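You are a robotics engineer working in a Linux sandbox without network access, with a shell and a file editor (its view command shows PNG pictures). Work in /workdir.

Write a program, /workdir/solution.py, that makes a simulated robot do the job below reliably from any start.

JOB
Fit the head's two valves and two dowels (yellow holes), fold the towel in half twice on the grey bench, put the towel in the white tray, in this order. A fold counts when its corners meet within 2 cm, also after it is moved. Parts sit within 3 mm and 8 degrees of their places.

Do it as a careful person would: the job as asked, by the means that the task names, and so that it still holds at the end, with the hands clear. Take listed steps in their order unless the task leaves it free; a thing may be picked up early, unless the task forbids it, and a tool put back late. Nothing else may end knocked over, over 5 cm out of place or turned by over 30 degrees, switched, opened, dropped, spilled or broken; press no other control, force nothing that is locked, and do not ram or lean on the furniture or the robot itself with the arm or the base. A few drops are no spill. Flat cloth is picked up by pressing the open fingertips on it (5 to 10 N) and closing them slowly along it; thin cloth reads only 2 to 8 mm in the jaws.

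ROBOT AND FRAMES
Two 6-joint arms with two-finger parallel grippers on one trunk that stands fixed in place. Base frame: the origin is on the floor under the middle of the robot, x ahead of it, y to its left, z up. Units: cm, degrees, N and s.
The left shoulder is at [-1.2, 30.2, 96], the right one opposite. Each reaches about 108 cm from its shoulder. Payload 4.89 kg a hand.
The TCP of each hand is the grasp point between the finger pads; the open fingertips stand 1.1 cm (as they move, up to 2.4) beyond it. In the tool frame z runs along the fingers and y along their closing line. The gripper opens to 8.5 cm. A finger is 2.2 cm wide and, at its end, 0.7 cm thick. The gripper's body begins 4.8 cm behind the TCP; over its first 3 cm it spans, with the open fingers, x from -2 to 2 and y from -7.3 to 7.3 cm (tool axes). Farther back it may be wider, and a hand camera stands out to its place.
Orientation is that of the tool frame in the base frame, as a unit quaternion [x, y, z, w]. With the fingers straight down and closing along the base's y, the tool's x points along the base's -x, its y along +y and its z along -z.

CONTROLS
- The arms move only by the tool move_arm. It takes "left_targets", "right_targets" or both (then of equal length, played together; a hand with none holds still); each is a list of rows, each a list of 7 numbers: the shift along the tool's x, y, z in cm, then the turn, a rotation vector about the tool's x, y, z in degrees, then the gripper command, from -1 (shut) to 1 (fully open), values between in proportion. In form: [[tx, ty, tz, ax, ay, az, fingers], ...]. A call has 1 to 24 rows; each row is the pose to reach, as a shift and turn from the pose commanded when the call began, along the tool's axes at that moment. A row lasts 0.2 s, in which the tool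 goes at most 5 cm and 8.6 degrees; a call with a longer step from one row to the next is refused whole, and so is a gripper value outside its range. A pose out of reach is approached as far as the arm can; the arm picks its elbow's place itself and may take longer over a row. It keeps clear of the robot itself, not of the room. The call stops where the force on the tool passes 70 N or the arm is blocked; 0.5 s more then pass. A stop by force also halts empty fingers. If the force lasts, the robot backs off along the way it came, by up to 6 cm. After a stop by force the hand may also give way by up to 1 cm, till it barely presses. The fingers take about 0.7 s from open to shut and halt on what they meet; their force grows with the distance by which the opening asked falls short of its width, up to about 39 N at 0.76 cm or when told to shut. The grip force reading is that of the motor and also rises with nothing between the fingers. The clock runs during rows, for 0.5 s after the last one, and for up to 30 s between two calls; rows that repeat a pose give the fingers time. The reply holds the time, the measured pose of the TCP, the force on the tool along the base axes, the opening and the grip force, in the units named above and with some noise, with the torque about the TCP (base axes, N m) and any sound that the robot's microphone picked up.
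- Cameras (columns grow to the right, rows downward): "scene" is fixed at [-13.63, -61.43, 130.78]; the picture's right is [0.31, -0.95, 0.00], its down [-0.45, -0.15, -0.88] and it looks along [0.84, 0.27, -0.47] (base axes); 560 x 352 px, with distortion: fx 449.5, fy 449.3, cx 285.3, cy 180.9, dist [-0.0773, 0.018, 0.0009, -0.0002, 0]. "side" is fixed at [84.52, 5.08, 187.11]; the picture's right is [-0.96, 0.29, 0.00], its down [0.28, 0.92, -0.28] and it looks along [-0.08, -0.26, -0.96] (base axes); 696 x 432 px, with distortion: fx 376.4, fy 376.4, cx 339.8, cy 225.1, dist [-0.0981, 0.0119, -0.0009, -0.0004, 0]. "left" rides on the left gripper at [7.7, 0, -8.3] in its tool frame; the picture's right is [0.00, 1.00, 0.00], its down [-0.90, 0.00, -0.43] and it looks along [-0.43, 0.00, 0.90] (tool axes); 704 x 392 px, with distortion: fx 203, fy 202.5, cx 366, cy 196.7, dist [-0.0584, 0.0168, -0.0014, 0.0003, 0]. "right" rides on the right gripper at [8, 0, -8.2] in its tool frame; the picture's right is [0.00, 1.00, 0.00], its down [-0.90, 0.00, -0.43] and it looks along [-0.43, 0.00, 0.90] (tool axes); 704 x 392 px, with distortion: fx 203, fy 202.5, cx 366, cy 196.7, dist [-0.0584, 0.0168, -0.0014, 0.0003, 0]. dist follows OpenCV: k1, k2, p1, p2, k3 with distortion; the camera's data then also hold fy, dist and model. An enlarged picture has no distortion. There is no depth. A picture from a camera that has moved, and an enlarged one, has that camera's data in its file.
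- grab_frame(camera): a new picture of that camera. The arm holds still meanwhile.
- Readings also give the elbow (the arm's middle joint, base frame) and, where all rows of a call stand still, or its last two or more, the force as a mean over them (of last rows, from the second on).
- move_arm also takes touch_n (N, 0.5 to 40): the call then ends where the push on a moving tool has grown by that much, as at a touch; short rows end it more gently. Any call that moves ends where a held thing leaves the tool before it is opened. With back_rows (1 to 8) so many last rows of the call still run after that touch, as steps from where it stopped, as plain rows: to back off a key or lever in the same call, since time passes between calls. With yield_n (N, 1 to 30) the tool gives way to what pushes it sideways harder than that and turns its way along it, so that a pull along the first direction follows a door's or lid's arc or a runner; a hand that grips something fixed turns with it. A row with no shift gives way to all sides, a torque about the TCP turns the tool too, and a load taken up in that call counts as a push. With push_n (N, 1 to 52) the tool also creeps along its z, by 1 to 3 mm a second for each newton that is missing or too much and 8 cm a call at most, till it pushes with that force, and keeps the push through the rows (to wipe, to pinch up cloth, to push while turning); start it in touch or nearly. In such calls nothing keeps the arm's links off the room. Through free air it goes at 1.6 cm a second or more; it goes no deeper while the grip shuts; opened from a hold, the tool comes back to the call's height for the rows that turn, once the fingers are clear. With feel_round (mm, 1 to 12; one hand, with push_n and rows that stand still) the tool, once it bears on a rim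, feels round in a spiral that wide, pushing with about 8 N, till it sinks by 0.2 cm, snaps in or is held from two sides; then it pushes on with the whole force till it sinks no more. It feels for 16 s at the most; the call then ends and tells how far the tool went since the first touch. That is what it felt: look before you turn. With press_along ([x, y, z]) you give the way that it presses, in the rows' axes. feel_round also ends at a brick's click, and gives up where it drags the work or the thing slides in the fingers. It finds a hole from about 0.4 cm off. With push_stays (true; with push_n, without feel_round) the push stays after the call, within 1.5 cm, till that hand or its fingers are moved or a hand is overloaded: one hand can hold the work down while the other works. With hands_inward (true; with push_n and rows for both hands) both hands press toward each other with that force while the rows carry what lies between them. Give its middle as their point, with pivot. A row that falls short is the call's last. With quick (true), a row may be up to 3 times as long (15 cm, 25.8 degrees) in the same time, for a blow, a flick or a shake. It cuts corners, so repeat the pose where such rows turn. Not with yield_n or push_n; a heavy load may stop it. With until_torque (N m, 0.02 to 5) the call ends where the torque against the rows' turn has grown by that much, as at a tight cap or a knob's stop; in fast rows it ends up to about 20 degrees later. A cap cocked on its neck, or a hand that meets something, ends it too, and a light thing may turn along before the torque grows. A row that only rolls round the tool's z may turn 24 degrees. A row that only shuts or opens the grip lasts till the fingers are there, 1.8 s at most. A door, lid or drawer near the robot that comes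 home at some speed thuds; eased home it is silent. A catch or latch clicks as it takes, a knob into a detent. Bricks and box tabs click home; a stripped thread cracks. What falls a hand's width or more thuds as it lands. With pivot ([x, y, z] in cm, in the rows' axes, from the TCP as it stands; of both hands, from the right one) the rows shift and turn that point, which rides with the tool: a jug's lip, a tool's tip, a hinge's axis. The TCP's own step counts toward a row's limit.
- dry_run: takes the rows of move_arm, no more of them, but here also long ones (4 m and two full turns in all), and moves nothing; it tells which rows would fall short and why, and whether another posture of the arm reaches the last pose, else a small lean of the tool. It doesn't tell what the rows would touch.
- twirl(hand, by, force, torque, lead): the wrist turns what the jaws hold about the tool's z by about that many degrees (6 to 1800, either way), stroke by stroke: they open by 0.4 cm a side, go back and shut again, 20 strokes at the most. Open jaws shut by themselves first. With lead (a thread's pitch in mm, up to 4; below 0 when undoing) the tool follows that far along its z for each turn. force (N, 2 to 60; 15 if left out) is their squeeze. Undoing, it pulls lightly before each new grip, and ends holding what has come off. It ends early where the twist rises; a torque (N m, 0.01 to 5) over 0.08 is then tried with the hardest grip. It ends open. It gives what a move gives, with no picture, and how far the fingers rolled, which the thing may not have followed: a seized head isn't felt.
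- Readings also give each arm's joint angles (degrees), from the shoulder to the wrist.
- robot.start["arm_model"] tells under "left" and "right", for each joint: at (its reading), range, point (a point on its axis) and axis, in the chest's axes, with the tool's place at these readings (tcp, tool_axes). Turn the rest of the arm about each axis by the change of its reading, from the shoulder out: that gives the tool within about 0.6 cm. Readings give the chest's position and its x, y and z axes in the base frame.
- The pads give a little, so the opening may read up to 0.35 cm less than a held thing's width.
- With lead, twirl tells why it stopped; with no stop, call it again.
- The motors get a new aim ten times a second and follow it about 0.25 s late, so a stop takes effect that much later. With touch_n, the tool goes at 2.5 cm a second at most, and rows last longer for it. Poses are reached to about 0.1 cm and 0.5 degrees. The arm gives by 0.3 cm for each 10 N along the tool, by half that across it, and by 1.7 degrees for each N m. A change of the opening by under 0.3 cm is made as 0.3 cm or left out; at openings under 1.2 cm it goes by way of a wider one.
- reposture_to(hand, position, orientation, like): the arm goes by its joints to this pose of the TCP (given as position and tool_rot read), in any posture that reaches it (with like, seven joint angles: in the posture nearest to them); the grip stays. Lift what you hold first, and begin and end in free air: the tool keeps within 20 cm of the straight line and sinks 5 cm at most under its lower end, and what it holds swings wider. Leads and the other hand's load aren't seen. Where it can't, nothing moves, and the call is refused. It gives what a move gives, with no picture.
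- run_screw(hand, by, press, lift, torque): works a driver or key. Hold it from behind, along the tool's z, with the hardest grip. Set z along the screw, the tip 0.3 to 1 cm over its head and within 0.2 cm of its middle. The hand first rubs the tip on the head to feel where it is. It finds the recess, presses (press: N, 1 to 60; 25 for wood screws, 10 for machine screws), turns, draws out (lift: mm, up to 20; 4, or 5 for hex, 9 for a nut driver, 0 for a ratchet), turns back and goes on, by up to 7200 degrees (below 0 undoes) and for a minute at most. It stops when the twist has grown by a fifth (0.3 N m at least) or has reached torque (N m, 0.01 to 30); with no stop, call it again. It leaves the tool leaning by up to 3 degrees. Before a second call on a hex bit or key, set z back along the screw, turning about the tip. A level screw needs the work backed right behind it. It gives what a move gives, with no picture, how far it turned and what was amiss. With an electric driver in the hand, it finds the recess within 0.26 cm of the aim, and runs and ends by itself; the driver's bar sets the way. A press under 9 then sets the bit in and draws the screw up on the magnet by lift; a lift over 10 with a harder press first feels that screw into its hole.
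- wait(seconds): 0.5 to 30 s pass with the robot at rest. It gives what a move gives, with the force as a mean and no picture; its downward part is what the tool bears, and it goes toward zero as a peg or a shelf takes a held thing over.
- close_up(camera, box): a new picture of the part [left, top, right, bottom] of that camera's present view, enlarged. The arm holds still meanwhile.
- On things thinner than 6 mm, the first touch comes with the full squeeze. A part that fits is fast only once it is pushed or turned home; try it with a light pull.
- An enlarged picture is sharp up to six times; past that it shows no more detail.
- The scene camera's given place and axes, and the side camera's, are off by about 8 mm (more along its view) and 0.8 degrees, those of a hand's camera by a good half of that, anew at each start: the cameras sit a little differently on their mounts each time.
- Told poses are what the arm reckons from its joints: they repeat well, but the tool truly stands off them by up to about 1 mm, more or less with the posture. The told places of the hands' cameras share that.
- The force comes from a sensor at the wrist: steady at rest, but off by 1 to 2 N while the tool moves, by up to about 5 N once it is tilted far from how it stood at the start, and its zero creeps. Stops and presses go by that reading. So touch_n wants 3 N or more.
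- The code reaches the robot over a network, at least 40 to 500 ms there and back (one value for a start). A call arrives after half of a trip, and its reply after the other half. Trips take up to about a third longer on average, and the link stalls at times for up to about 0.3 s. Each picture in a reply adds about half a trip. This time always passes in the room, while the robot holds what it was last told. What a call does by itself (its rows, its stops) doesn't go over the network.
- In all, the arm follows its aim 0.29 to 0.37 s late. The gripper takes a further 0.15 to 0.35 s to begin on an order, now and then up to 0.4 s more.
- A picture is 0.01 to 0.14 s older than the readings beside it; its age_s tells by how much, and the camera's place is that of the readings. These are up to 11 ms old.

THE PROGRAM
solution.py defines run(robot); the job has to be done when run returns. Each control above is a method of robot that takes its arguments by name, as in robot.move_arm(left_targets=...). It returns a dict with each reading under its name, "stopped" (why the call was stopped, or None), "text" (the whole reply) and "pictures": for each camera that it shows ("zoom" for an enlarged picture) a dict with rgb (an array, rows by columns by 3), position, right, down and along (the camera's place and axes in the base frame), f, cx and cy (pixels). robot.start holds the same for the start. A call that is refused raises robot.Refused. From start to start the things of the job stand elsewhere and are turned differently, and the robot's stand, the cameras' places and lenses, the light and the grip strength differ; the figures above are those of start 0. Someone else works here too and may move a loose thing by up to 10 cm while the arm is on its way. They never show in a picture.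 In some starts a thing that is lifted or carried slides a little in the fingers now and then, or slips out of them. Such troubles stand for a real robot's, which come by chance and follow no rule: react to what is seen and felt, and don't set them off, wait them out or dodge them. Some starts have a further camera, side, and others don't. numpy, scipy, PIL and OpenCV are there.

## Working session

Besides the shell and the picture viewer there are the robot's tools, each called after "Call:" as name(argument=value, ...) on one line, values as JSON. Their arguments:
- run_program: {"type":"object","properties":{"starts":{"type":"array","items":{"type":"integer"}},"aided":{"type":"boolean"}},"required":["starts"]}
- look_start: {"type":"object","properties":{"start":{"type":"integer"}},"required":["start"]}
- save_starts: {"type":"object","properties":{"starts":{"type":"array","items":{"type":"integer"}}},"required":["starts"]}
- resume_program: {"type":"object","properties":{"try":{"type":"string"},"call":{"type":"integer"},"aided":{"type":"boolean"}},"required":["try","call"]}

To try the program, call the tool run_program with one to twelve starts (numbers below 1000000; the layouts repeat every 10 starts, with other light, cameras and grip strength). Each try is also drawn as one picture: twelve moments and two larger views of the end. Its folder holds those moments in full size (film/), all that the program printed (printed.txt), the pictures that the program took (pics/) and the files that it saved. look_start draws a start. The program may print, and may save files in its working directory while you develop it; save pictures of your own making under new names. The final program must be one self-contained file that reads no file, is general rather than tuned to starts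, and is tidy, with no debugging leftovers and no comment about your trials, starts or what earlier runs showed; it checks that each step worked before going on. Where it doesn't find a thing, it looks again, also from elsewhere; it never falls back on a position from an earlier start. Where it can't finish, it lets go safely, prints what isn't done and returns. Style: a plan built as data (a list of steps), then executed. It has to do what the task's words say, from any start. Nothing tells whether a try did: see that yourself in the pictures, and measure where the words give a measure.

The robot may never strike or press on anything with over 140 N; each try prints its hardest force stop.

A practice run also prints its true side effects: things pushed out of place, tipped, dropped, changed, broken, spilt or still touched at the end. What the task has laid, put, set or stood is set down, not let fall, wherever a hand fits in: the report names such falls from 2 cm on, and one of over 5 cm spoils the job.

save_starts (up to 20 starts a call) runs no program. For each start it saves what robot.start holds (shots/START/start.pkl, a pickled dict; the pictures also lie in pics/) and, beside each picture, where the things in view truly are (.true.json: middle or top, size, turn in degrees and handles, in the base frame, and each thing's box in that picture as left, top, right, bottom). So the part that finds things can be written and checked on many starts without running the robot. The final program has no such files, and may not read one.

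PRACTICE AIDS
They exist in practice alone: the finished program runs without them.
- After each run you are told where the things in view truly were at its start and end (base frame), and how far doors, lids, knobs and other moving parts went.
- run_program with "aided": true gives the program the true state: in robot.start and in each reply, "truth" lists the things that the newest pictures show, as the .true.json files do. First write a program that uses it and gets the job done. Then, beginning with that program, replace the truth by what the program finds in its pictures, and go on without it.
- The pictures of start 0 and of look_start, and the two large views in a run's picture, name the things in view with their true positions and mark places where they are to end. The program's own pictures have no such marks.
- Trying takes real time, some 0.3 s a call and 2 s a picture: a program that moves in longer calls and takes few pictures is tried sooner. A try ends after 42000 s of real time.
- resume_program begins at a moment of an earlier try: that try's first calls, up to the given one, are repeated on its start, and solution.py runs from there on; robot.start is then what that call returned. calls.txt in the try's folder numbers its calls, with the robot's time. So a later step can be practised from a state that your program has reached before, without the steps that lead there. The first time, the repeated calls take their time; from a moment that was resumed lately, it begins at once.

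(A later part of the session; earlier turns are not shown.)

```bash
cd /workdir && cat src/60_fitting.py
```

```text
# ---------------------------------------------------------------- fitting valves and dowels

Hold = namedtuple("Hold", "slant swing depth side")
STEM_SLANT = 55
HOVER = 3.5
FOR_MOVING_ONLY = 10.0
HEAD_SHIFT = 4.0


def width_at(part, hold):
    return 2 * (part.kind.top_radius if hold.depth < part.kind.shank else part.kind.radius)


def jaw_for(part, hold):
    return width_at(part, hold) + 0.75


def stands(part):
    return part.axis[2] < -0.9


def hold_pose(part, hold):
    """The pose in which the fingers close on a part, and how far they reach past its axis.

    They meet it at a depth under its top and at a slant to its axis, swung about that axis,
    with the camera on the side of its top (1) or of its tip (-1).
    """
    inward = heading(0) if stands(part) else unit(part.axis * part.axis[2] - UP)
    inward = turn(hold.swing * part.axis) @ inward
    cos, sin, _ = heading(hold.slant)
    along, outward = cos * part.axis + sin * inward, hold.side * (cos * inward - sin * part.axis)
    axes = np.c_[outward, cross(along, outward), along]
    place = part.at(hold.depth)
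    floor = part.tip[2] if stands(part) else part.top[2] - part.kind.top_radius
    lowest = place[2] - np.abs(axes[2, :2]) @ [1.1, jaw_for(part, hold) / 2 + 0.68]
    bite = min(0.3, (floor + 0.06 - lowest) / along[2])
    return pose_from(place + bite * along, axes), bite


def holds_for(part):
    """Ways to hold a part, each with its cost."""
    if stands(part):
        return [(0.04 * slant + 0.3 * (side < 0), Hold(slant, swing, 0.35 - 0.012 * slant, side))
                for slant in (0, 8, 16, 24, 32) for swing in range(0, 360, 15) for side in (1, -1)]
    if part.kind == DOWEL:
        return [(0.05 * abs(swing), Hold(50, swing, 0.0, 1)) for swing in (0, 10, -10)]
    holds = [(0.03 * abs(swing), Hold(STEM_SLANT, swing, part.kind.shank + 1.4, 1)) for swing in (0, 8, -8, 16, -16)]
    for slant, swing, side in itertools.product(range(52, 125, 6), range(-40, 41, 4), (1, -1)):
        cost = FOR_MOVING_ONLY + 0.02 * abs(swing) + 0.01 * abs(slant - 82) + 0.5 * (side < 0)
        holds += [(cost + 0.2 * farther, Hold(slant, swing, 4.1 - 0.02 * slant + farther, side)) for farther in (0, 1, 2, 3.5)]
        holds += [(cost + 1.0, Hold(slant, swing, at_rim, side)) for at_rim in (-0.4, 0.5)]
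    return holds


def best_hold(rig, part):
    """The cheapest hold for which the hand has room, with its cost."""
    arm, things, best = rig.arms[RIGHT], rig.surroundings(RIGHT, ["bench"]), (np.inf, None)
    for cost, hold in sorted(holds_for(part)):
        if cost + 0.3 > best[0]:
            break
        (pose, bite), jaw = hold_pose(part, hold), jaw_for(part, hold)
        if bite < (0.25 if hold.depth < part.kind.shank else 0.15 - 0.6 * abs(heading(hold.slant)[0])):
            continue
        pose = arm.unwound(pose)
        room = min(arm.clearance(shifted(pose, rise * UP), jaw, things) for rise in (0.0, HOVER))
        if room > 0.05 and arm.clearance(pose, jaw, [ROOM["bench"]]) > -0.1:
            best = min(best, (cost + 0.5 / min(room, 1.5) + 0.002 * abs(pose[5]), hold), key=lambda pair: pair[0])
    return best


def bringing(pose, held, goal, spin):
    """The pose at which the held part lies like the goal, with the hand turned by spin about the vertical."""
    axis = turn(spin * UP) @ held.axis
    change = turn(angle_between(axis, goal.axis) * unit(cross(axis, goal.axis))) @ turn(spin * UP)
    return pose_from(goal.tip + change @ (pose[:3] - held.tip), change @ axes_of(pose))


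def measured(views, part, kinds):
    """The part as close views show it, and how well they show it."""
    for blur, slides in ((0.1, (0.0, -0.5, 0.5)), (0.035, (0.0,))):
        edges = Edges(views, part.middle, blur)
        if stands(part):
            part, score = edges.fit_standing(part, 2 * blur)
            continue
        starts = [Part(kind, at_height(part.at(slide), part.top[2] + kind.top_radius - part.kind.top_radius), part.axis)
                  for kind in kinds for slide in slides]
        part, score = max((edges.fit_lying(start, 2 * blur) for start in starts),
                          key=lambda fit: fit[1] + 0.2 * fit[0].kind.top_radius)
    return part, score


def single_out(scene, guesses, kinds):
    """The first of the guessed parts that close views confirm, and those views."""
    for guess in guesses:
        views = []
        for wish in ((0.25, 0.0, -1.0), 0.6 * guess.axis - UP):
            views.append(scene.rig.inspect(RIGHT, guess.spheres()[::2, :3], 24, wish, views))
        part, score = measured(views, guess, kinds)
        note("close", part, score)
        scene.avoid_all_but(guess)
        if score > 0.36:
            scene.follow_head()
            return part, views
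    raise Setback("no part is where one seemed to be")


def check_held(scene):
    """Makes sure that the part is still in the fingers, and sees whether it has slid in them."""
    rig, part = scene.rig, scene.held()
    if rig.opening(RIGHT) < 2 * part.kind.radius - 0.25:
        raise Setback(f"the {part.kind.name} is not in the fingers")
    pose = rig.pose(RIGHT)
    axes, view = axes_of(pose), rig.zoom(RIGHT, part.at(1.0), 2.2)

    def slid(values):
        change = turn(10 * values[3] * axes[:, 1])
        return Part(part.kind, pose[:3] + change @ (part.top - pose[:3]) + axes @ values[:3], change @ part.axis)

    values = np.zeros(4)
    for blur in (0.08, 0.03):
        edges = Edges([view], part.top, blur, (0.0, 1.0, 0.4))
        values, score = climb(lambda v: edges.score(slid(v)) - 0.1 * length(v), values, np.full(4, 2 * blur))
    _, unmoved = climb(lambda v: edges.score(slid([*v, 0.0])) - 3.0 * length(v) ** 2, np.zeros(3), np.full(3, 0.04))
    note("in hand", part, score, unmoved, values, edges.agreement(slid(values)))
    if score > unmoved + 0.12:
        scene.note_held(slid(values * [1, 0, 1, 1]))
        note("SLID", scene.held())


def pick(scene, part, views, kinds):
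    """Takes a part up. Tells whether it can be fitted as it is held."""
    rig = scene.rig
    cost, hold = best_hold(rig, part)
    note("hold", None, cost, hold)
    if hold is None:
        raise Setback(f"the hand has no room at the {part.kind.name}")
    rig.travel(RIGHT, shifted(hold_pose(part, hold)[0], HOVER * UP), opening=jaw_for(part, hold))
    view = rig.zoom(RIGHT, part.at(1.5), 1.5 + 0.3 * part.kind.length)
    seen, _ = measured([view, *views], part, kinds)
    shown = Edges([view], seen.middle, 0.07).agreement(seen)[:2].max()
    note("last", seen, shown)
    if shown < 0.25:
        raise Setback(f"the {part.kind.name} has moved")
    if seen.kind != part.kind:
        return pick(scene, seen, [view, *views], [seen.kind])
    part, (pose, _) = seen, hold_pose(seen, hold)
    rig.move(RIGHT, shifted(pose, 2.5 * UP), pose, step=0.4, touch_n=4)
    if length(rig.pose(RIGHT)[:3] - pose[:3]) > 0.3:
        raise Setback(f"something is in the way at the {part.kind.name}")
    note("down", None, rig.pose(RIGHT) - pose, rig.force(RIGHT))
    if abs(rig.grip(RIGHT, 0.0) - width_at(part, hold)) > 0.3:
        note("missed", None, rig.opening(RIGHT))
        rig.grip(RIGHT, jaw_for(part, hold))
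        raise Setback(f"the fingers missed the {part.kind.name}")
    pose = rig.pose(RIGHT)
    between_pads = np.eye(3) - np.outer(*[axes_of(pose)[:, 1]] * 2)
    scene.note_held(Part(part.kind, pose[:3] + between_pads @ (part.top - pose[:3]), between_pads @ part.axis))
    rig.shift(RIGHT, HOVER * UP, step=0.4)
    check_held(scene)
    return hold.slant == STEM_SLANT


def let_go(scene, gap, away):
    rig = scene.rig
    rig.grip(RIGHT, rig.opening(RIGHT) + gap)
    scene.note_held(None)
    clear = shifted(rig.pose(RIGHT), away)
    if rig.move(RIGHT, clear, step=0.4):
        rig.move(RIGHT, clear, step=0.4)


def free_place(scene):
    """Where and how the held part can be laid so that the hand can take it as it has to for fitting."""
    rig, arm, held = scene.rig, scene.rig.arms[RIGHT], scene.held()
    things = rig.surroundings(RIGHT, ["bench"])
    places = at_height(Chart(BENCH_LOW + 9, BENCH_HIGH - 9, 1 / 3).places.reshape(-1, 2), BENCH + 1)
    rooms = np.min([thing.distance(places) for thing in things], axis=0)
    safety = 5 * np.minimum(rooms, 10.0) + 2 * np.minimum(places[:, 0] - BENCH_LOW[0], 20.0)
    order = np.argsort(np.linalg.norm(places - held.middle, axis=1) - safety)
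    spins = sorted(range(-180, 180, 30), key=abs)
    for needed, k, spin in itertools.product((1.8, 0.7), order[rooms[order] > 5.0], spins):
        yaw = bearing(held.axis - 0.3 * rig.tool(RIGHT)[1][:, 2]) + spin
        goal, *rolled = [Part.lying(held.kind, places[k] - held.kind.length / 2 * heading(yaw + roll), yaw + roll)
                         for roll in (0, -12, 12)]
        poses = [bringing(rig.pose(RIGHT), held, goal, spin)]
        poses += [hold_pose(part, Hold(STEM_SLANT, 0, part.kind.shank + 1.4, 1))[0] for part in rolled]
        if all(arm.clearance(arm.unwound(shifted(pose, rise * UP)), rig.opening(RIGHT) + 0.8, things) > needed
               for pose in poses for rise in (0.0, HOVER + 1)):
            return goal, poses[0]
    raise Setback(f"there is no free place for the {held.kind.name}")


def lay_aside(scene):
    rig = scene.rig
    goal, pose = free_place(scene)
    rig.travel(RIGHT, shifted(pose, HOVER * UP))
    check_held(scene)
    rig.move(RIGHT, bringing(rig.pose(RIGHT), scene.held(), goal, 0.0), step=0.3, touch_n=4)
    note("laid", goal, rig.pose(RIGHT) - pose)
    let_go(scene, 0.8, HOVER * UP)
    return goal


def upright_over(scene, bore, spin=0.0):
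    """The pose at which the held part stands with its tip at the mouth of a bore."""
    held = scene.held()
    goal = Part(held.kind, scene.head.mouth(bore) + held.kind.length * UP, -UP)
    return scene.rig.arms[RIGHT].unwound(bringing(scene.rig.pose(RIGHT), held, goal, spin))


def lookout_for(scene, bore, rise):
    """A pose with the held part upright near its bore and the yellow holes in view."""
    rig = scene.rig
    outward = unit(at_height(scene.head.mouth(bore) - scene.head.middle, 0.0))
    rings = np.vstack([circle(hole, RING_RADIUS + 0.3, 12) for hole in scene.head.holes])
    wished, choices = 1.0 if scene.held().kind in VALVES else -0.5, []
    for spin in range(-180, 180, 10):
        pose = upright_over(scene, bore, spin)
        if min(rig.clearance(RIGHT, pose + [0, 0, -2, 0, 0, turned], 1.5, ["head", "pipe", *scene.fitted])
               for turned in (-6, 6)) < 1.5:
            continue
        camera_side = unit(at_height(axes_of(pose)[:, 0], 0.0))
        for aside in (0.0, -4.5, 4.5):
            lookout = shifted(pose, rise + 1.5 * UP - 4.5 * camera_side + aside * cross(UP, camera_side))
            cost = abs(camera_side @ outward - wished) + 0.003 * abs(pose[5]) - 0.03 * lookout[0]
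            choices.append((cost - 3.0 * rig.share_seen(RIGHT, lookout, rings), lookout))
    return rig.first_free(RIGHT, choices, 1.5, 1.0)


def approach(scene, bore, rise):
    """Brings the held part upright near its bore, anew if the head is no longer where it was."""
    rig = scene.rig
    for _ in range(3):
        lookout = lookout_for(scene, bore, rise)
        rig.travel(RIGHT, lookout)
        scene.follow_head()
        note("lookout", None, lookout, length(rig.pose(RIGHT)[:3] - lookout[:3]))
        check_held(scene)
        if length(rig.pose(RIGHT)[:3] - lookout[:3]) < 1.0:
            return
    raise Setback("the head's yellow holes do not show past the hand")


def find_bore(rig, pose, depth, push):
    """Feels for a bore's mouth with the held part's tip, round the pose at which it should be there."""
    down = [float(v) for v in -rig.tool(RIGHT)[1][2]]
    for attempt, width in enumerate((3, 3, 3, 4, 6)):
        aim = shifted(pose, 0.1 * bool(attempt) * heading(120 * attempt))
        rig.move(RIGHT, shifted(aim, 0.3 * UP), step=0.3)
        rig.move(RIGHT, shifted(aim, -1.5 * depth * UP), step=0.12, touch_n=4)
        note("touch", None, rig.pose(RIGHT) - pose, rig.force(RIGHT))
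        for manner in ({"yield_n": 2}, {"feel_round": width}, {"yield_n": 2}):
            if rig.pose(RIGHT)[2] > pose[2] - depth:
                rig.stand(RIGHT, 8, press_along=down, push_n=push, **manner)
                note("felt", None, rig.pose(RIGHT) - pose, rig.force(RIGHT))
        if rig.pose(RIGHT)[2] < pose[2] - depth:
            return True
        rig.shift(RIGHT, (pose[2] + 0.3 - rig.pose(RIGHT)[2]) * UP, step=0.3)
    return False


def insert(scene, bore):
    """Sets the held part into its bore and lets go of it."""
    rig, kind = scene.rig, scene.held().kind
    rise = (DECK + 2.0 - scene.head.mouth(bore)[2]) * UP
    approach(scene, bore, rise)
    pose = upright_over(scene, bore)
    if rig.move(RIGHT, shifted(pose, rise), step=1.5) or rig.move(RIGHT, shifted(pose, 0.6 * UP), step=0.5, touch_n=4):
        raise Setback(f"the {kind.name} did not get to its bore")
    if not find_bore(rig, pose, *((0.9, 7) if kind in VALVES else (0.3, 16))):
        rig.move(RIGHT, shifted(pose, rise), step=0.5)
        raise Setback(f"the {kind.name} did not find its bore")
    let_go(scene, 0.4, -5.0 * axes_of(pose)[:, 2])
    rig.shift(RIGHT, 3.0 * UP)
    scene.fitted[bore] = kind
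    scene.note_head(scene.head)


def draw_head_aside(scene):
    """Draws the head a little away from the block and the loose parts, with the shut fingertips in its chamber."""
    rig, head = scene.rig, scene.head
    rim = np.vstack([at_height(points, BENCH + 1) for box in head.boxes().values() for points, _ in box.edges(None)])

    def room(way):
        moved = rim + HEAD_SHIFT * way
        spare = min(moved[:, 0].min() - BENCH_LOW[0] + 1, rig.obstacles["tray"].distance(moved).min() + 1)
        return 3 * min(spare, 1.0) + length(head.middle + HEAD_SHIFT * way - rig.obstacles["block"].middle) + 3 * way[1]

    way = max((heading(angle) for angle in range(0, 360, 15)), key=room)
    rig.travel(RIGHT, make_pose(head.middle + 4.0 * UP, yaw=wrap(2 * bearing(way)) / 2), opening=0.0)
    if not rig.shift(RIGHT, -4.7 * UP, step=0.4, touch_n=5):
        rig.shift(RIGHT, (HEAD_SHIFT + 1.4) * way, step=0.4, touch_n=25)
    note("drawn", None, way, rig.pose(RIGHT), rig.force(RIGHT))
    rig.move(RIGHT, *(shifted(rig.pose(RIGHT), rise * UP - 0.7 * way) for rise in (0.0, 6.0)), step=0.7)


def set_valve(scene):
    kinds = [kind for kind in VALVES if kind not in scene.fitted.values()]
    if scene.held():
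        guesses = [lay_aside(scene)]
    else:
        if scene.misses in (2, 4):
            scene.follow_head()
            draw_head_aside(scene)
        scene.survey()
        scene.misses += 1
        lying = scene.lying(kinds[-1])
        scene.loose += lying[:len(kinds)]
        guesses = itertools.chain(lying, scene.strayed(kinds[-1]))
    for _ in range(3):
        fittable = pick(scene, *single_out(scene, guesses, kinds), kinds)
        scene.misses = 0
        if fittable:
            return insert(scene, "big guide" if scene.held().kind == BIG_VALVE else "small guide")
        guesses = [lay_aside(scene)]
    raise Setback("the valve cannot be held as it has to be")


def set_dowel(scene):
    if not scene.held():
        scene.survey()
        guesses = scene.loose or itertools.chain(scene.lying(DOWEL), scene.strayed(DOWEL))
        pick(scene, *single_out(scene, guesses, [DOWEL]), [DOWEL])
    insert(scene, next(bore for bore in ("first hole", "second hole") if bore not in scene.fitted))


def shows_seated(scene, bore):
    """Whether a close view shows the rim of the part in this bore where it belongs."""
    scene.rig.inspect(RIGHT, circle(scene.head.middle, 4.5, 4), 22, -UP)
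    view = scene.follow_head()
    part = scene.seated(scene.fitted[bore], bore)
    note("seat", part, Edges([view], part.top, 0.04).agreement(part))
    return Edges([view], part.top, 0.04).agreement(part)[1] > 0.3


def straighten(scene, bore):
    """Sets a dowel that leans in its hole upright, by shutting the fingers on it from two sides in turn."""
    rig = scene.rig
    for yaw in (-45, 45):
        above = make_pose(scene.head.mouth(bore) + 4.5 * UP, yaw=yaw)
        rig.travel(RIGHT, above, opening=2.8)
        if not rig.move(RIGHT, shifted(above, -4.1 * UP), step=0.4, touch_n=4):
            rig.grip(RIGHT, 0.0, rows=3)
            note("straighten", None, rig.opening(RIGHT), rig.pose(RIGHT) - above, rig.force(RIGHT))
            rig.stand(RIGHT, 6, push_n=12)
            note("straighten", None, rig.opening(RIGHT), rig.pose(RIGHT) - above, rig.force(RIGHT))
            rig.grip(RIGHT, 2.8)
        rig.move(RIGHT, above, step=1.0)


def press_home(scene):
    """Presses on the part last set in with the shut fingertips, and checks that it is down at its place."""
    rig, (bore, kind) = scene.rig, list(scene.fitted.items())[-1]
    forces = (8,) if kind in VALVES else (15, 30, 51)
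    if kind == DOWEL and not shows_seated(scene, bore):
        straighten(scene, bore)
    if not shows_seated(scene, bore):
        forces = (5,) + forces
    top = scene.seated(kind, bore).top
    if kind in VALVES:
        top = top + 0.2 * unit(at_height(scene.head.middle - top, 0.0))
    above = make_pose(at_height(top, DECK + 4.5), yaw=wrap(2 * bearing(scene.head.middle - top) + 180) / 2)
    rig.travel(RIGHT, above, opening=0.0)
    rig.move(RIGHT, np.r_[top - 0.5 * UP, above[3:]], step=0.25, touch_n=4)
    for force in (*forces, 3):
        if -0.3 < rig.pose(RIGHT)[2] - top[2] < 0.75:
            rig.stand(RIGHT, 9, push_n=force, yield_n=2)
        note("pressed", None, rig.pose(RIGHT)[2] - top[2], rig.force(RIGHT))
    proud = rig.pose(RIGHT)[2] - top[2]
    rig.move(RIGHT, above, step=1.0)
    if abs(proud) > 0.2 or not shows_seated(scene, bore):
        before = scene.head.middle
        if shows_seated(scene, bore) and 0 < proud < 0.75 or length(scene.head.middle - before) > 0.3:
            raise Setback(f"the {kind.name} is not yet home")
        del scene.fitted[bore], rig.obstacles[bore]
        raise Undone(f"the {kind.name} is not in its bore")


def back_off(scene):
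    """Gets the right hand clear of the work after a setback."""
    rig, held = scene.rig, scene.held()
    rig.stand(RIGHT, 3)
    if held and rig.opening(RIGHT) < 2 * held.kind.radius - 0.25:
        scene.note_held(None)
    for _ in range(4):
        if rig.clearance(RIGHT, rig.pose(RIGHT), rig.opening(RIGHT), ["side wall"]) < 1.5:
            rig.shift(RIGHT, 2.5 * UP, step=0.5)
```

```bash
cd /workdir && cat src/70_cloth.py src/80_folding.py src/90_plan.py
```

```text
# ---------------------------------------------------------------- finding the towel

TOWEL_LENGTH, TOWEL_WIDTH = 41.2, 29.4
CLOTH = BENCH + 0.2
Corner = namedtuple("Corner", "index tip inward askew reach")


def fit_line(points):
    """A point on the line through some level points, and its direction from the first to the last."""
    *way, x, y = cv2.fitLine(points[:, :2].astype(np.float32), cv2.DIST_L1, 0, 0.01, 0.01)[:, 0]
    way = at_height(way, 0.0)
    return np.array([x, y, points[0, 2]]), way * np.sign(way @ (points[-1] - points[0]))


def meeting(first, second):
    """The point in which two level lines meet."""
    return first[0] + first[1] * cross(second[0] - first[0], second[1])[2] / cross(first[1], second[1])[2]


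class Outline:
    """The towel as views show it on a level: points on its outline, anticlockwise, and how rough it looks.

    Beside a hem that lies flat all views show the bare ground; beside a fold some show its shadow or its bulk.
    """

    PER_CM = 4

    def __init__(self, views, level=CLOTH):
        self.chart = chart = Chart(BENCH_LOW - [8, 0], BENCH_HIGH + [0, 2], 8)
        blue = np.array([chart.draw(view, blueness(view), level) for view in views])
        self.mask = ndimage.binary_opening((blue.min(axis=0) > -0.1) & (blue.max(axis=0) > 0.1), iterations=2)
        bridge = cv2.getStructuringElement(cv2.MORPH_ELLIPSE, (2 * chart.scale + 1,) * 2)
        lines = outlines(cv2.morphologyEx(self.mask.astype(np.uint8), cv2.MORPH_CLOSE, bridge), 20 * chart.scale)
        if not lines:
            raise Setback("the towel is not to be seen")
        line = ndimage.gaussian_filter1d(chart.place(lines[0]), 1.5, axis=0, mode="wrap")
        self.openness = cv2.contourArea(line.astype(np.float32)) / (TOWEL_LENGTH * TOWEL_WIDTH)
        run = np.r_[0, np.cumsum(np.linalg.norm(np.diff(line, axis=0), axis=1))]
        even = np.arange(0, run[-1], 1 / self.PER_CM)
        self.points = at_height(np.transpose([np.interp(even, run, values) for values in line.T]), level)
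        self.middle = self.points.mean(axis=0)
        ahead, behind = (np.roll(self.points, way * 2 * self.PER_CM, axis=0) - self.points for way in (-1, 1))
        self.bend = np.degrees(np.arctan2(np.cross(ahead, behind)[:, 2], -(ahead * behind).sum(axis=1)))
        outward = np.array([unit(cross(step, UP)) for step in np.gradient(self.points, axis=0)])
        beside = self.points[:, None] + np.c_[[0.4, 0.65, 1.0, 1.5]] * outward[:, None]
        slopes, bulks = [], []
        for view in views:
            image = np.log(view.smooth(0.6) + 12)
            bulks.append(np.ptp(view.sample(image, beside)[..., 0], axis=1) * view.sample(view.open_part(), beside).min(1))
            shade = chart.draw(view, image, level)
            slopes.append(np.mean([ndimage.gaussian_gradient_magnitude(shade[..., k], 1.5) for k in range(3)], axis=0))
        slope = chart.scale * np.average(slopes, axis=0, weights=ndimage.minimum_filter(blue > 0.9, (1, 7, 7)) + 1e-4)
        self.slope = np.where(self.mask, slope, 1.0)
        self.hem = 1 / (1 + (np.max(bulks, axis=0) / 0.2) ** 3)

    def indices(self, index, start, end):
        """Those of the outline's points between start and end, in cm after a point of it."""
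        first, last = sorted(int(run * self.PER_CM) for run in (start, end))
        return (index + np.arange(first, last + 1)) % len(self.points)

    def stretch(self, index, start, end):
        return self.points[self.indices(index, start, end)]

    def hem_share(self, index, start, end):
        return self.hem[self.indices(index, start, end)].mean()

    def run(self, first, second, way):
        """How far it is along the outline from one corner to another, anticlockwise (1) or clockwise (-1)."""
        return way * (second.index - first.index) % len(self.points) / self.PER_CM

    def extreme(self, toward):
        return self.points[np.argmax(self.points @ heading(toward))]

    def squared(self, tip, outward):
        """Where a corner that points this way would lie if it were neither curled nor round."""
        near = self.points[np.linalg.norm(self.points - tip, axis=1) < 9] - tip
        return tip + sum((near @ heading(outward + side)).max() * heading(outward + side) for side in (-45, 45))

    def quadrangle(self, facing):
        """The four corners of a folded towel, anticlockwise, first those of the side that faces about this way."""
        yaw = facing + wrap(4 * (cv2.minAreaRect(self.points[:, :2].astype(np.float32))[2] - facing)) / 4
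        ends = [np.argmax(self.points @ heading(yaw + angle)) for angle in (-45, 45, 135, 225)]
        runs = (np.roll(ends, -1) - ends) % len(self.points) / self.PER_CM
        sides = [fit_line(self.stretch(end, 0.05 * run, 0.95 * run + 0.25)) for end, run in zip(ends, runs)]
        return np.array([meeting(sides[k - 1], sides[k]) for k in range(4)])

    def still_in(self, view):
        """Whether a later view shows cloth wherever this outline has it."""
        marks = self.chart.draw(view, blueness(view), self.middle[2])[ndimage.binary_erosion(self.mask, iterations=8)]
        note("still", None, (marks < -0.5).sum() / 64, (marks > 0.5).sum() / 64)
        return (marks < -0.5).sum() < 12 * self.chart.scale ** 2

    def roughness(self, places):
        cells = self.chart.cell(np.reshape(places, (-1, 3))).T[::-1]
        return np.minimum(ndimage.map_coordinates(self.slope, cells, order=1, cval=1.0), 1.0)

    def rumpled(self):
        """The area of the edges and creases that show over 2 cm inside the outline."""
        inside = ndimage.distance_transform_edt(self.mask) > 2 * self.chart.scale
        return (self.slope[inside] > 0.3).sum() / self.chart.scale ** 2

    def corners(self):
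        """The outline's corners, each with how far it is from square and how far the cloth lies flat from it."""
        found = []
        for index in np.flatnonzero(self.bend == np.maximum(ndimage.maximum_filter1d(self.bend, 17, mode="wrap"), 44)):
            before, after = fit_line(self.stretch(index, -4, -0.75)), fit_line(self.stretch(index, 0.75, 4))
            askew, inward = abs(angle_between(before[1], after[1]) - 90), bearing(after[1] - before[1])
            tip = meeting(before, after) if askew < 45 else self.points[index]
            if length(tip - self.points[index]) > 0.8:
                tip, askew = self.points[index], askew + 20
            ways = np.array([heading(inward + angle) for angle in range(-24, 25, 4)])
            reach = next(reach for reach in np.arange(2.0, 99.0, 0.25)
                         if self.roughness(tip + reach * ways).mean() > 0.22)
            found.append(Corner(index, tip, inward, askew, reach))
        return found



# ---------------------------------------------------------------- handling cloth

FRONT = BENCH_LOW[0]
SIDES = {RIGHT: -1, LEFT: 1}
PINCH_OPENING, PINCH_INSET, PINCH_HEM = 4.0, 2.8, 5.7
EDGE_GAP = 0.45
TAKING_LEAN, LAYING_LEAN, TOED_IN = 58, 55, 98
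WRIST_STEPS = np.array([*itertools.product((0, -5, 5, -12, 12), (0, -5, 5, -12, 12), (0,)),
                        *itertools.product((0, -8, 8), (0,), (-12, 12))], float)


def station_of(places):
    """The [x, y, z, ahead, span] of the hands at these places: the place between them, the bearing that
    has the left hand on its left and the right hand on its right, and how far the hands are apart."""
    middle = np.mean([place[:3] for place in places.values()], axis=0)
    across = sum(SIDES[hand] * (place[:2] - middle[:2]) for hand, place in places.items())
    return np.array([*middle, wrap(bearing(across) - 90) if across.any() else 0.0, length(across)])


def pinch_poses(rig, spots, opening, twists):
    """The most upright poses in which the hands pinch with a level closing line, or None.

    Each spot is a place and the bearing, across the closing line, on which the camera is wished.
    The wrists keep room to turn these bearings to the robot's left and right.
    """
    options, ahead = [], station_of({hand: place for hand, (place, _) in spots.items()})[3]
    for hand, (place, outward) in spots.items():
        arm, things, found = rig.arms[hand], rig.surroundings(hand, ["bench", *spots]), []
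        place = np.r_[np.clip(place[:2], BENCH_LOW + PINCH_INSET, BENCH_HIGH - PINCH_INSET), place[2]]
        turned = (wrap(ahead + 90 * SIDES[hand] - outward) - ahead) * (len(spots) - 1)
        for twist, pitch in itertools.product(twists, range(-35, 36, 5)):
            pose = arm.unwound(make_pose(place, pitch * heading(outward + twist), outward + twist - 180))
            if (abs(pose[5] + turned) < 180
                    and all(arm.clearance(shifted(pose, rise * UP), opening, things) > 1.0 for rise in (2.0, 5.0, 8.0))
                    and arm.clearance(shifted(pose, 2.0 * UP), opening, [ROOM["bench"]]) > 1.2):
                cost = pitch ** 2 + (0.3 * wrap(2 * twist)) ** 2 + 200 * (abs(twist) > 90)
                found.append((cost, pose, arm.spheres(pose, opening)))
        options.append(found)
    for choice in sorted(itertools.product(*options), key=lambda choice: sum(option[0] for option in choice)):
        first, last = choice[0][2], choice[-1][2]
        if first is last or (Spheres(first).distance(last[:, :3]) - last[:, 3]).min() > 4.0:
            return {hand: option[1] for hand, option in zip(spots, choice)}
    return None


def holds_cloth(rig, hand):
    return rig.asked[hand] == 0.0 and rig.opening(hand) > 0.09


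def check_hold(rig, hands):
    for hand in hands:
        if rig.asked[hand] == 0.0 and not holds_cloth(rig, hand):
            raise Setback(f"the {hand} hand has lost the towel")


def open_hands(rig, hands, opening):
    rig.play({hand: [rig.pose(hand)] for hand in hands}, dict.fromkeys(hands, [opening]))


def check_catch(rig, hands):
    """Lets the towel lie unless each of the hands has caught it."""
    if not all(holds_cloth(rig, hand) for hand in hands):
        open_hands(rig, hands, 1.5)
        raise Setback("the fingers missed the towel")


def press_on(rig, outline, poses, opening):
    """Sets the open fingertips on the towel at these poses."""
    low = {hand: shifted(pose, 1.1 * abs(axes_of(pose)[2, 0]) * UP + (tip_retreat(opening) - 1.2) * axes_of(pose)[:, 2])
           for hand, pose in poses.items()}
    order = sorted(poses, key=lambda hand: 4 * SIDES[hand] - poses[hand][0])
    if order[0] == LEFT:
        rig.travel(RIGHT, REST[RIGHT])
    for hand in order:
        rig.travel(hand, shifted(low[hand], 5.0 * UP), opening=opening)
    if RIGHT in poses and not outline.still_in(rig.look(RIGHT)):
        raise Setback("the towel has moved")
    rig.move_both({hand: [pose] for hand, pose in low.items()}, step=0.5, touch_n=5)
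    for _ in range(3):
        rig.play({hand: [rig.pose(hand)] * 7 for hand in poses}, push_n=7)
        if min(rig.force(hand)[2] for hand in poses) > 5.0:
            break


def pinch_up(rig, outline, poses):
    """Presses the open fingertips on the cloth and closes them slowly."""
    press_on(rig, outline, poses, PINCH_OPENING)
    note("pressed", None, *[(h, rig.pose(h)[2] + tip_retreat(PINCH_OPENING), rig.force(h)) for h in poses])
    widths = np.linspace(PINCH_OPENING, 0.0, 5)[1:]
    rig.play({hand: [rig.pose(hand)] * len(widths) for hand in poses}, dict.fromkeys(poses, widths), push_n=7)
    note("pinched", None, *[(h, rig.pose(h)[2], rig.force(h), rig.opening(h)) for h in poses])
    check_catch(rig, poses)


def lift_off(rig, hands):
    above = {hand: [shifted(rig.pose(hand), 4 * UP)] for hand in hands}
    if rig.move_both(above):
        rig.move_both(above)


def slide(rig, outline, place, goals, by):
    """Slides the towel under the right hand's fingertips from a place to the goals, turning it on the first leg."""
    def poses(yaw):
        return [make_pose(at_height(spot, CLOTH - tip_retreat(FULL_OPENING)), yaw=yaw + by * (spot is not place))
                for spot in (place, *goals)]

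    for yaw in sorted(range(-150, 151, 15), key=lambda yaw: abs(wrap(2 * (yaw + by - 90))) + 0.2 * abs(yaw + by / 2)):
        if all(rig.arms[RIGHT].clearance(pose, FULL_OPENING, rig.surroundings(RIGHT, ["bench"])) > 1.0
               for pose in poses(yaw)):
            break
    else:
        raise Setback("the right hand has no room to slide the towel")
    press_on(rig, outline, {RIGHT: make_pose(at_height(place, CLOTH), yaw=yaw)}, FULL_OPENING)
    for pose in poses(yaw)[1:]:
        rig.move(RIGHT, np.r_[pose[:2], rig.pose(RIGHT)[2], pose[3:]], step=1.0, angle=6, push_n=8)
    lift_off(rig, [RIGHT])


def slide_by_corners(rig, outline, corners, goals, inset):
    """Slides a left and a right corner of the towel to their goals, with a hand this far behind each."""
    def spots(left, right):
        along = unit(right - left)
        return {hand: (corner + side * 4.0 * along + inset * cross(UP, along), bearing(-side * along))
                for hand, corner, side in ((RIGHT, right, -1), (LEFT, left, 1))}

    for twist in (0, 30, -30, 90, -90):
        first, last = (pinch_poses(rig, spots(*pair), PINCH_OPENING, [twist]) for pair in (corners, goals))
        if first and last:
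            break
    else:
        raise Setback("the hands have no room to slide the towel")
    note("corner slide", None, first, last)
    press_on(rig, outline, first, PINCH_OPENING)
    rig.move_both({hand: [rig.pose(hand) + last[hand] - first[hand]] for hand in first}, step=0.7, angle=4, push_n=8)
    lift_off(rig, first)


def edge_pose(place, opening, lean, yaw):
    """The pose for a grip on an edge from the front, with the lower fingertip at the place."""
    pose = make_pose(place, lean * heading(yaw - 90 * np.sign(yaw)), yaw)
    _, across, along = axes_of(pose).T
    return shifted(pose, tip_retreat(opening) * along + opening / 2 * np.sign(across[2]) * across)


def take_overhang(rig, sides):
    """Scoops up the cloth that juts over the bench's front edge, each hand at its y and yaw, and shuts the jaws."""
    def poses(gap, z, opening):
        return {hand: edge_pose((FRONT - gap, y, z), opening, TAKING_LEAN, yaw) for hand, (y, yaw) in sides.items()}

    for hand, pose in poses(4.5, BENCH - 2.5, 7.0).items():
        rig.travel(hand, pose, opening=7.0)
    way = [poses(EDGE_GAP, BENCH - 2.5, 7.0), poses(EDGE_GAP, BENCH - 0.1, 7.0)]
    rig.move_both({hand: [pose[hand] for pose in way] for hand in sides}, step=1.0)
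    widths = [*np.linspace(7.0, 0.0, 8)[1:], 0.0, 0.0, 0.0]
    rig.play({hand: [poses(EDGE_GAP, BENCH + 0.1, width)[hand] for width in widths] for hand in sides},
             dict.fromkeys(sides, widths))
    note("taken", None, *[(h, rig.force(h), rig.opening(h)) for h in sides])
    check_catch(rig, sides)


class Grasp:
    """The hands that hold the towel, both or one, and the yaws at which the cloth between them is not twisted."""

    def __init__(self, rig, poses=None, spots=()):
        self.rig, self.yaws = rig, {}
        self.poses = poses or {hand: rig.pose(hand) for hand in SIDES if holds_cloth(rig, hand)}
        for hand, pose in self.poses.items():
            outward = spots[hand][1] if len(spots) == 2 else self.station[3] + 90 * SIDES[hand]
            self.yaws[hand] = 90 * SIDES[hand] * (1 if abs(wrap(pose[5] - outward)) < 90 else -1)

    @property
    def station(self):
        return station_of(self.poses)

    def leaning(self, hand, poses, lean):
        """The hand's pose, changed a little if it then leans more nearly as wished or has more room."""
        rig = self.rig
        things = rig.surroundings(hand, ["bench", *poses])
        for other in poses.keys() - {hand}:
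            spheres = rig.arms[other].spheres(poses[other], 2.0)
            things += [] if spheres is None else [Spheres(spheres)]
        choices = poses[hand] + np.pad(WRIST_STEPS, ((0, 0), (3, 0)))
        rooms = np.array([rig.arms[hand].clearance(pose, 2.0, things) for pose in choices])
        askew = np.hypot(0.006 * (choices[:, 3] - lean), 0.012 * choices[:, 4]) + 0.02 * np.abs(WRIST_STEPS[:, 2])
        rooms[np.linalg.norm(choices[:, 3:5], axis=1) > 78] = -100.0
        best = np.argmin(4 * np.exp(-rooms / 1.4) + askew)
        return choices[best], rooms[best]

    def plan(self, stations, lean=0.0):
        """The hands' poses along the stations, or None where they have no room."""
        poses, last, path = dict(self.poses), self.station, []
        for end in stations:
            count = int(np.ceil(max(length((end - last)[[0, 1, 2, 4]]) / 3, abs(end[3] - last[3]) / 10, 1)))
            for station in np.linspace(last, end, count + 1)[1:]:
                for hand in poses:
                    place = station[:3] + SIDES[hand] * station[4] / 2 * heading(station[3] + 90)
                    pose = poses[hand] = make_pose(place, poses[hand][3:5], poses[hand][5] + station[3] - last[3])
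                    by = np.clip(wrap(station[3] + self.yaws[hand] - pose[5]), -7, 7)
                    if self.rig.arms[hand].spheres(np.r_[pose[:5], pose[5] + 3 * by], 2.0) is not None:
                        pose[5] += by
                for hand in poses:
                    poses[hand], room = self.leaning(hand, poses, lean)
                    if room < 0.8:
                        note("no room", None, hand, poses, room)
                        return None
                path.append(dict(poses))
                last = station
        return path

    def go(self, *stations, lean=0.0, step=1.5, **options):
        path = self.plan(stations, lean)
        if path is None:
            raise Setback("the hands have no room to carry the towel")
        self.follow(*path, step=step + 0.01, **options)

    def follow(self, *path, **options):
        self.rig.move_both({hand: [poses[hand] for poses in path] for hand in self.poses}, **options)
        self.poses = {hand: self.rig.pose(hand) for hand in self.poses}
        note("at", None, self.station, *[(h, self.poses[h][3:].round(), self.rig.opening(h)) for h in self.poses])
        check_hold(self.rig, self.poses)

    def pull(self):
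        self.rig.play({hand: [self.rig.pose(hand)] * 3 for hand in SIDES})
        return (self.rig.force(RIGHT) - self.rig.force(LEFT))[1] / 2

    def draw_taut(self):
        """Moves the hands apart till the cloth between them pulls, and tells their span."""
        slack, widest = self.pull(), TOWEL_WIDTH - 1.5
        for _ in range(4):
            self.go(np.r_[self.station[:4], widest], step=0.2, touch_n=3)
            if self.station[4] > widest - 0.5 or self.pull() - slack > 1.8:
                break
        note("pull", None, self.station[4])
        return self.station[4]

    def untwist(self, hand):
        """Turns a hand half round in case it holds a flap the wrong way round. Tells whether that gave more span."""
        span, turned = self.station[4], np.r_[np.zeros(5), 180.0 * SIDES[hand]]
        self.go(self.station - [0, 0, 0, 0, 3.5])
        if any(self.rig.clearance(hand, self.poses[hand] + part * turned, 2.0) < 1.0 for part in np.linspace(0, 1, 19)):
            turned *= 0
        for way in (1, -1):
            self.follow({**self.poses, hand: self.poses[hand] + way * turned})
            self.yaws[hand] += way * turned[5]
            if self.draw_taut() > span - 0.5:
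                break
        return self.station[4] > span + 0.5 and way == 1


# ---------------------------------------------------------------- the plan

Step = namedtuple("Step", "name action recovery tries")
PLAN = [Step("set the first valve into its guide", set_valve, back_off, 9),
        Step("press the first valve home", press_home, back_off, 5),
        Step("set the second valve into its guide", set_valve, back_off, 9),
        Step("press the second valve home", press_home, back_off, 5),
        Step("set the first dowel into its hole", set_dowel, back_off, 6),
        Step("press the first dowel home", press_home, back_off, 5),
        Step("set the second dowel into its hole", set_dowel, back_off, 6),
        Step("press the second dowel home", press_home, back_off, 5),
        Step("spread the towel", spread, put_towel_down, 30),
        Step("fold the towel in half", functools.partial(fold, folds=0), put_towel_down, 14),
        Step("fold the towel in half again", functools.partial(fold, folds=1), put_towel_down, 10),
        Step("put the towel in the tray", stow, put_towel_down, 7)]


def attempt(scene, name, action):
    """Runs an action, and gives what went wrong in it, or None."""
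    try:
        action(scene)
    except (Setback, scene.rig.robot.Refused, ValueError, LookupError, cv2.error) as setback:
        print(f"{name}: {setback}")
        note("SETBACK", None, repr(setback), trace(setback))
        return setback
    return None


def execute(scene, plan):
    """Goes through the steps, again where one fails and back where one is undone. Gives those that are not done."""
    index, tries = 0, [step.tries for step in plan]
    while index < len(plan) and tries[index] > 0:
        step = plan[index]
        tries[index] -= 1
        note("STEP " + step.name)
        setback = attempt(scene, step.name, step.action)
        if setback is None:
            index += 1
            continue
        index -= isinstance(setback, Undone)
        for _ in range(3):
            if attempt(scene, "get clear", step.recovery) is None:
                break
    return plan[index:]


def rest(scene):
    """Lays down a part that is still in the fingers, and takes the hands away from the bench."""
    if scene.held():
        lay_aside(scene)
    for hand, pose in REST.items():
        scene.rig.travel(hand, pose)


def run(robot):
    scene = Scene(Rig(robot))
    attempt(scene, "make room", lambda scene: scene.rig.travel(LEFT, REST[LEFT]))
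    left_over = execute(scene, PLAN)
    attempt(scene, "clear the hands", rest)
    for step in left_over:
        print("not done:", step.name)
```

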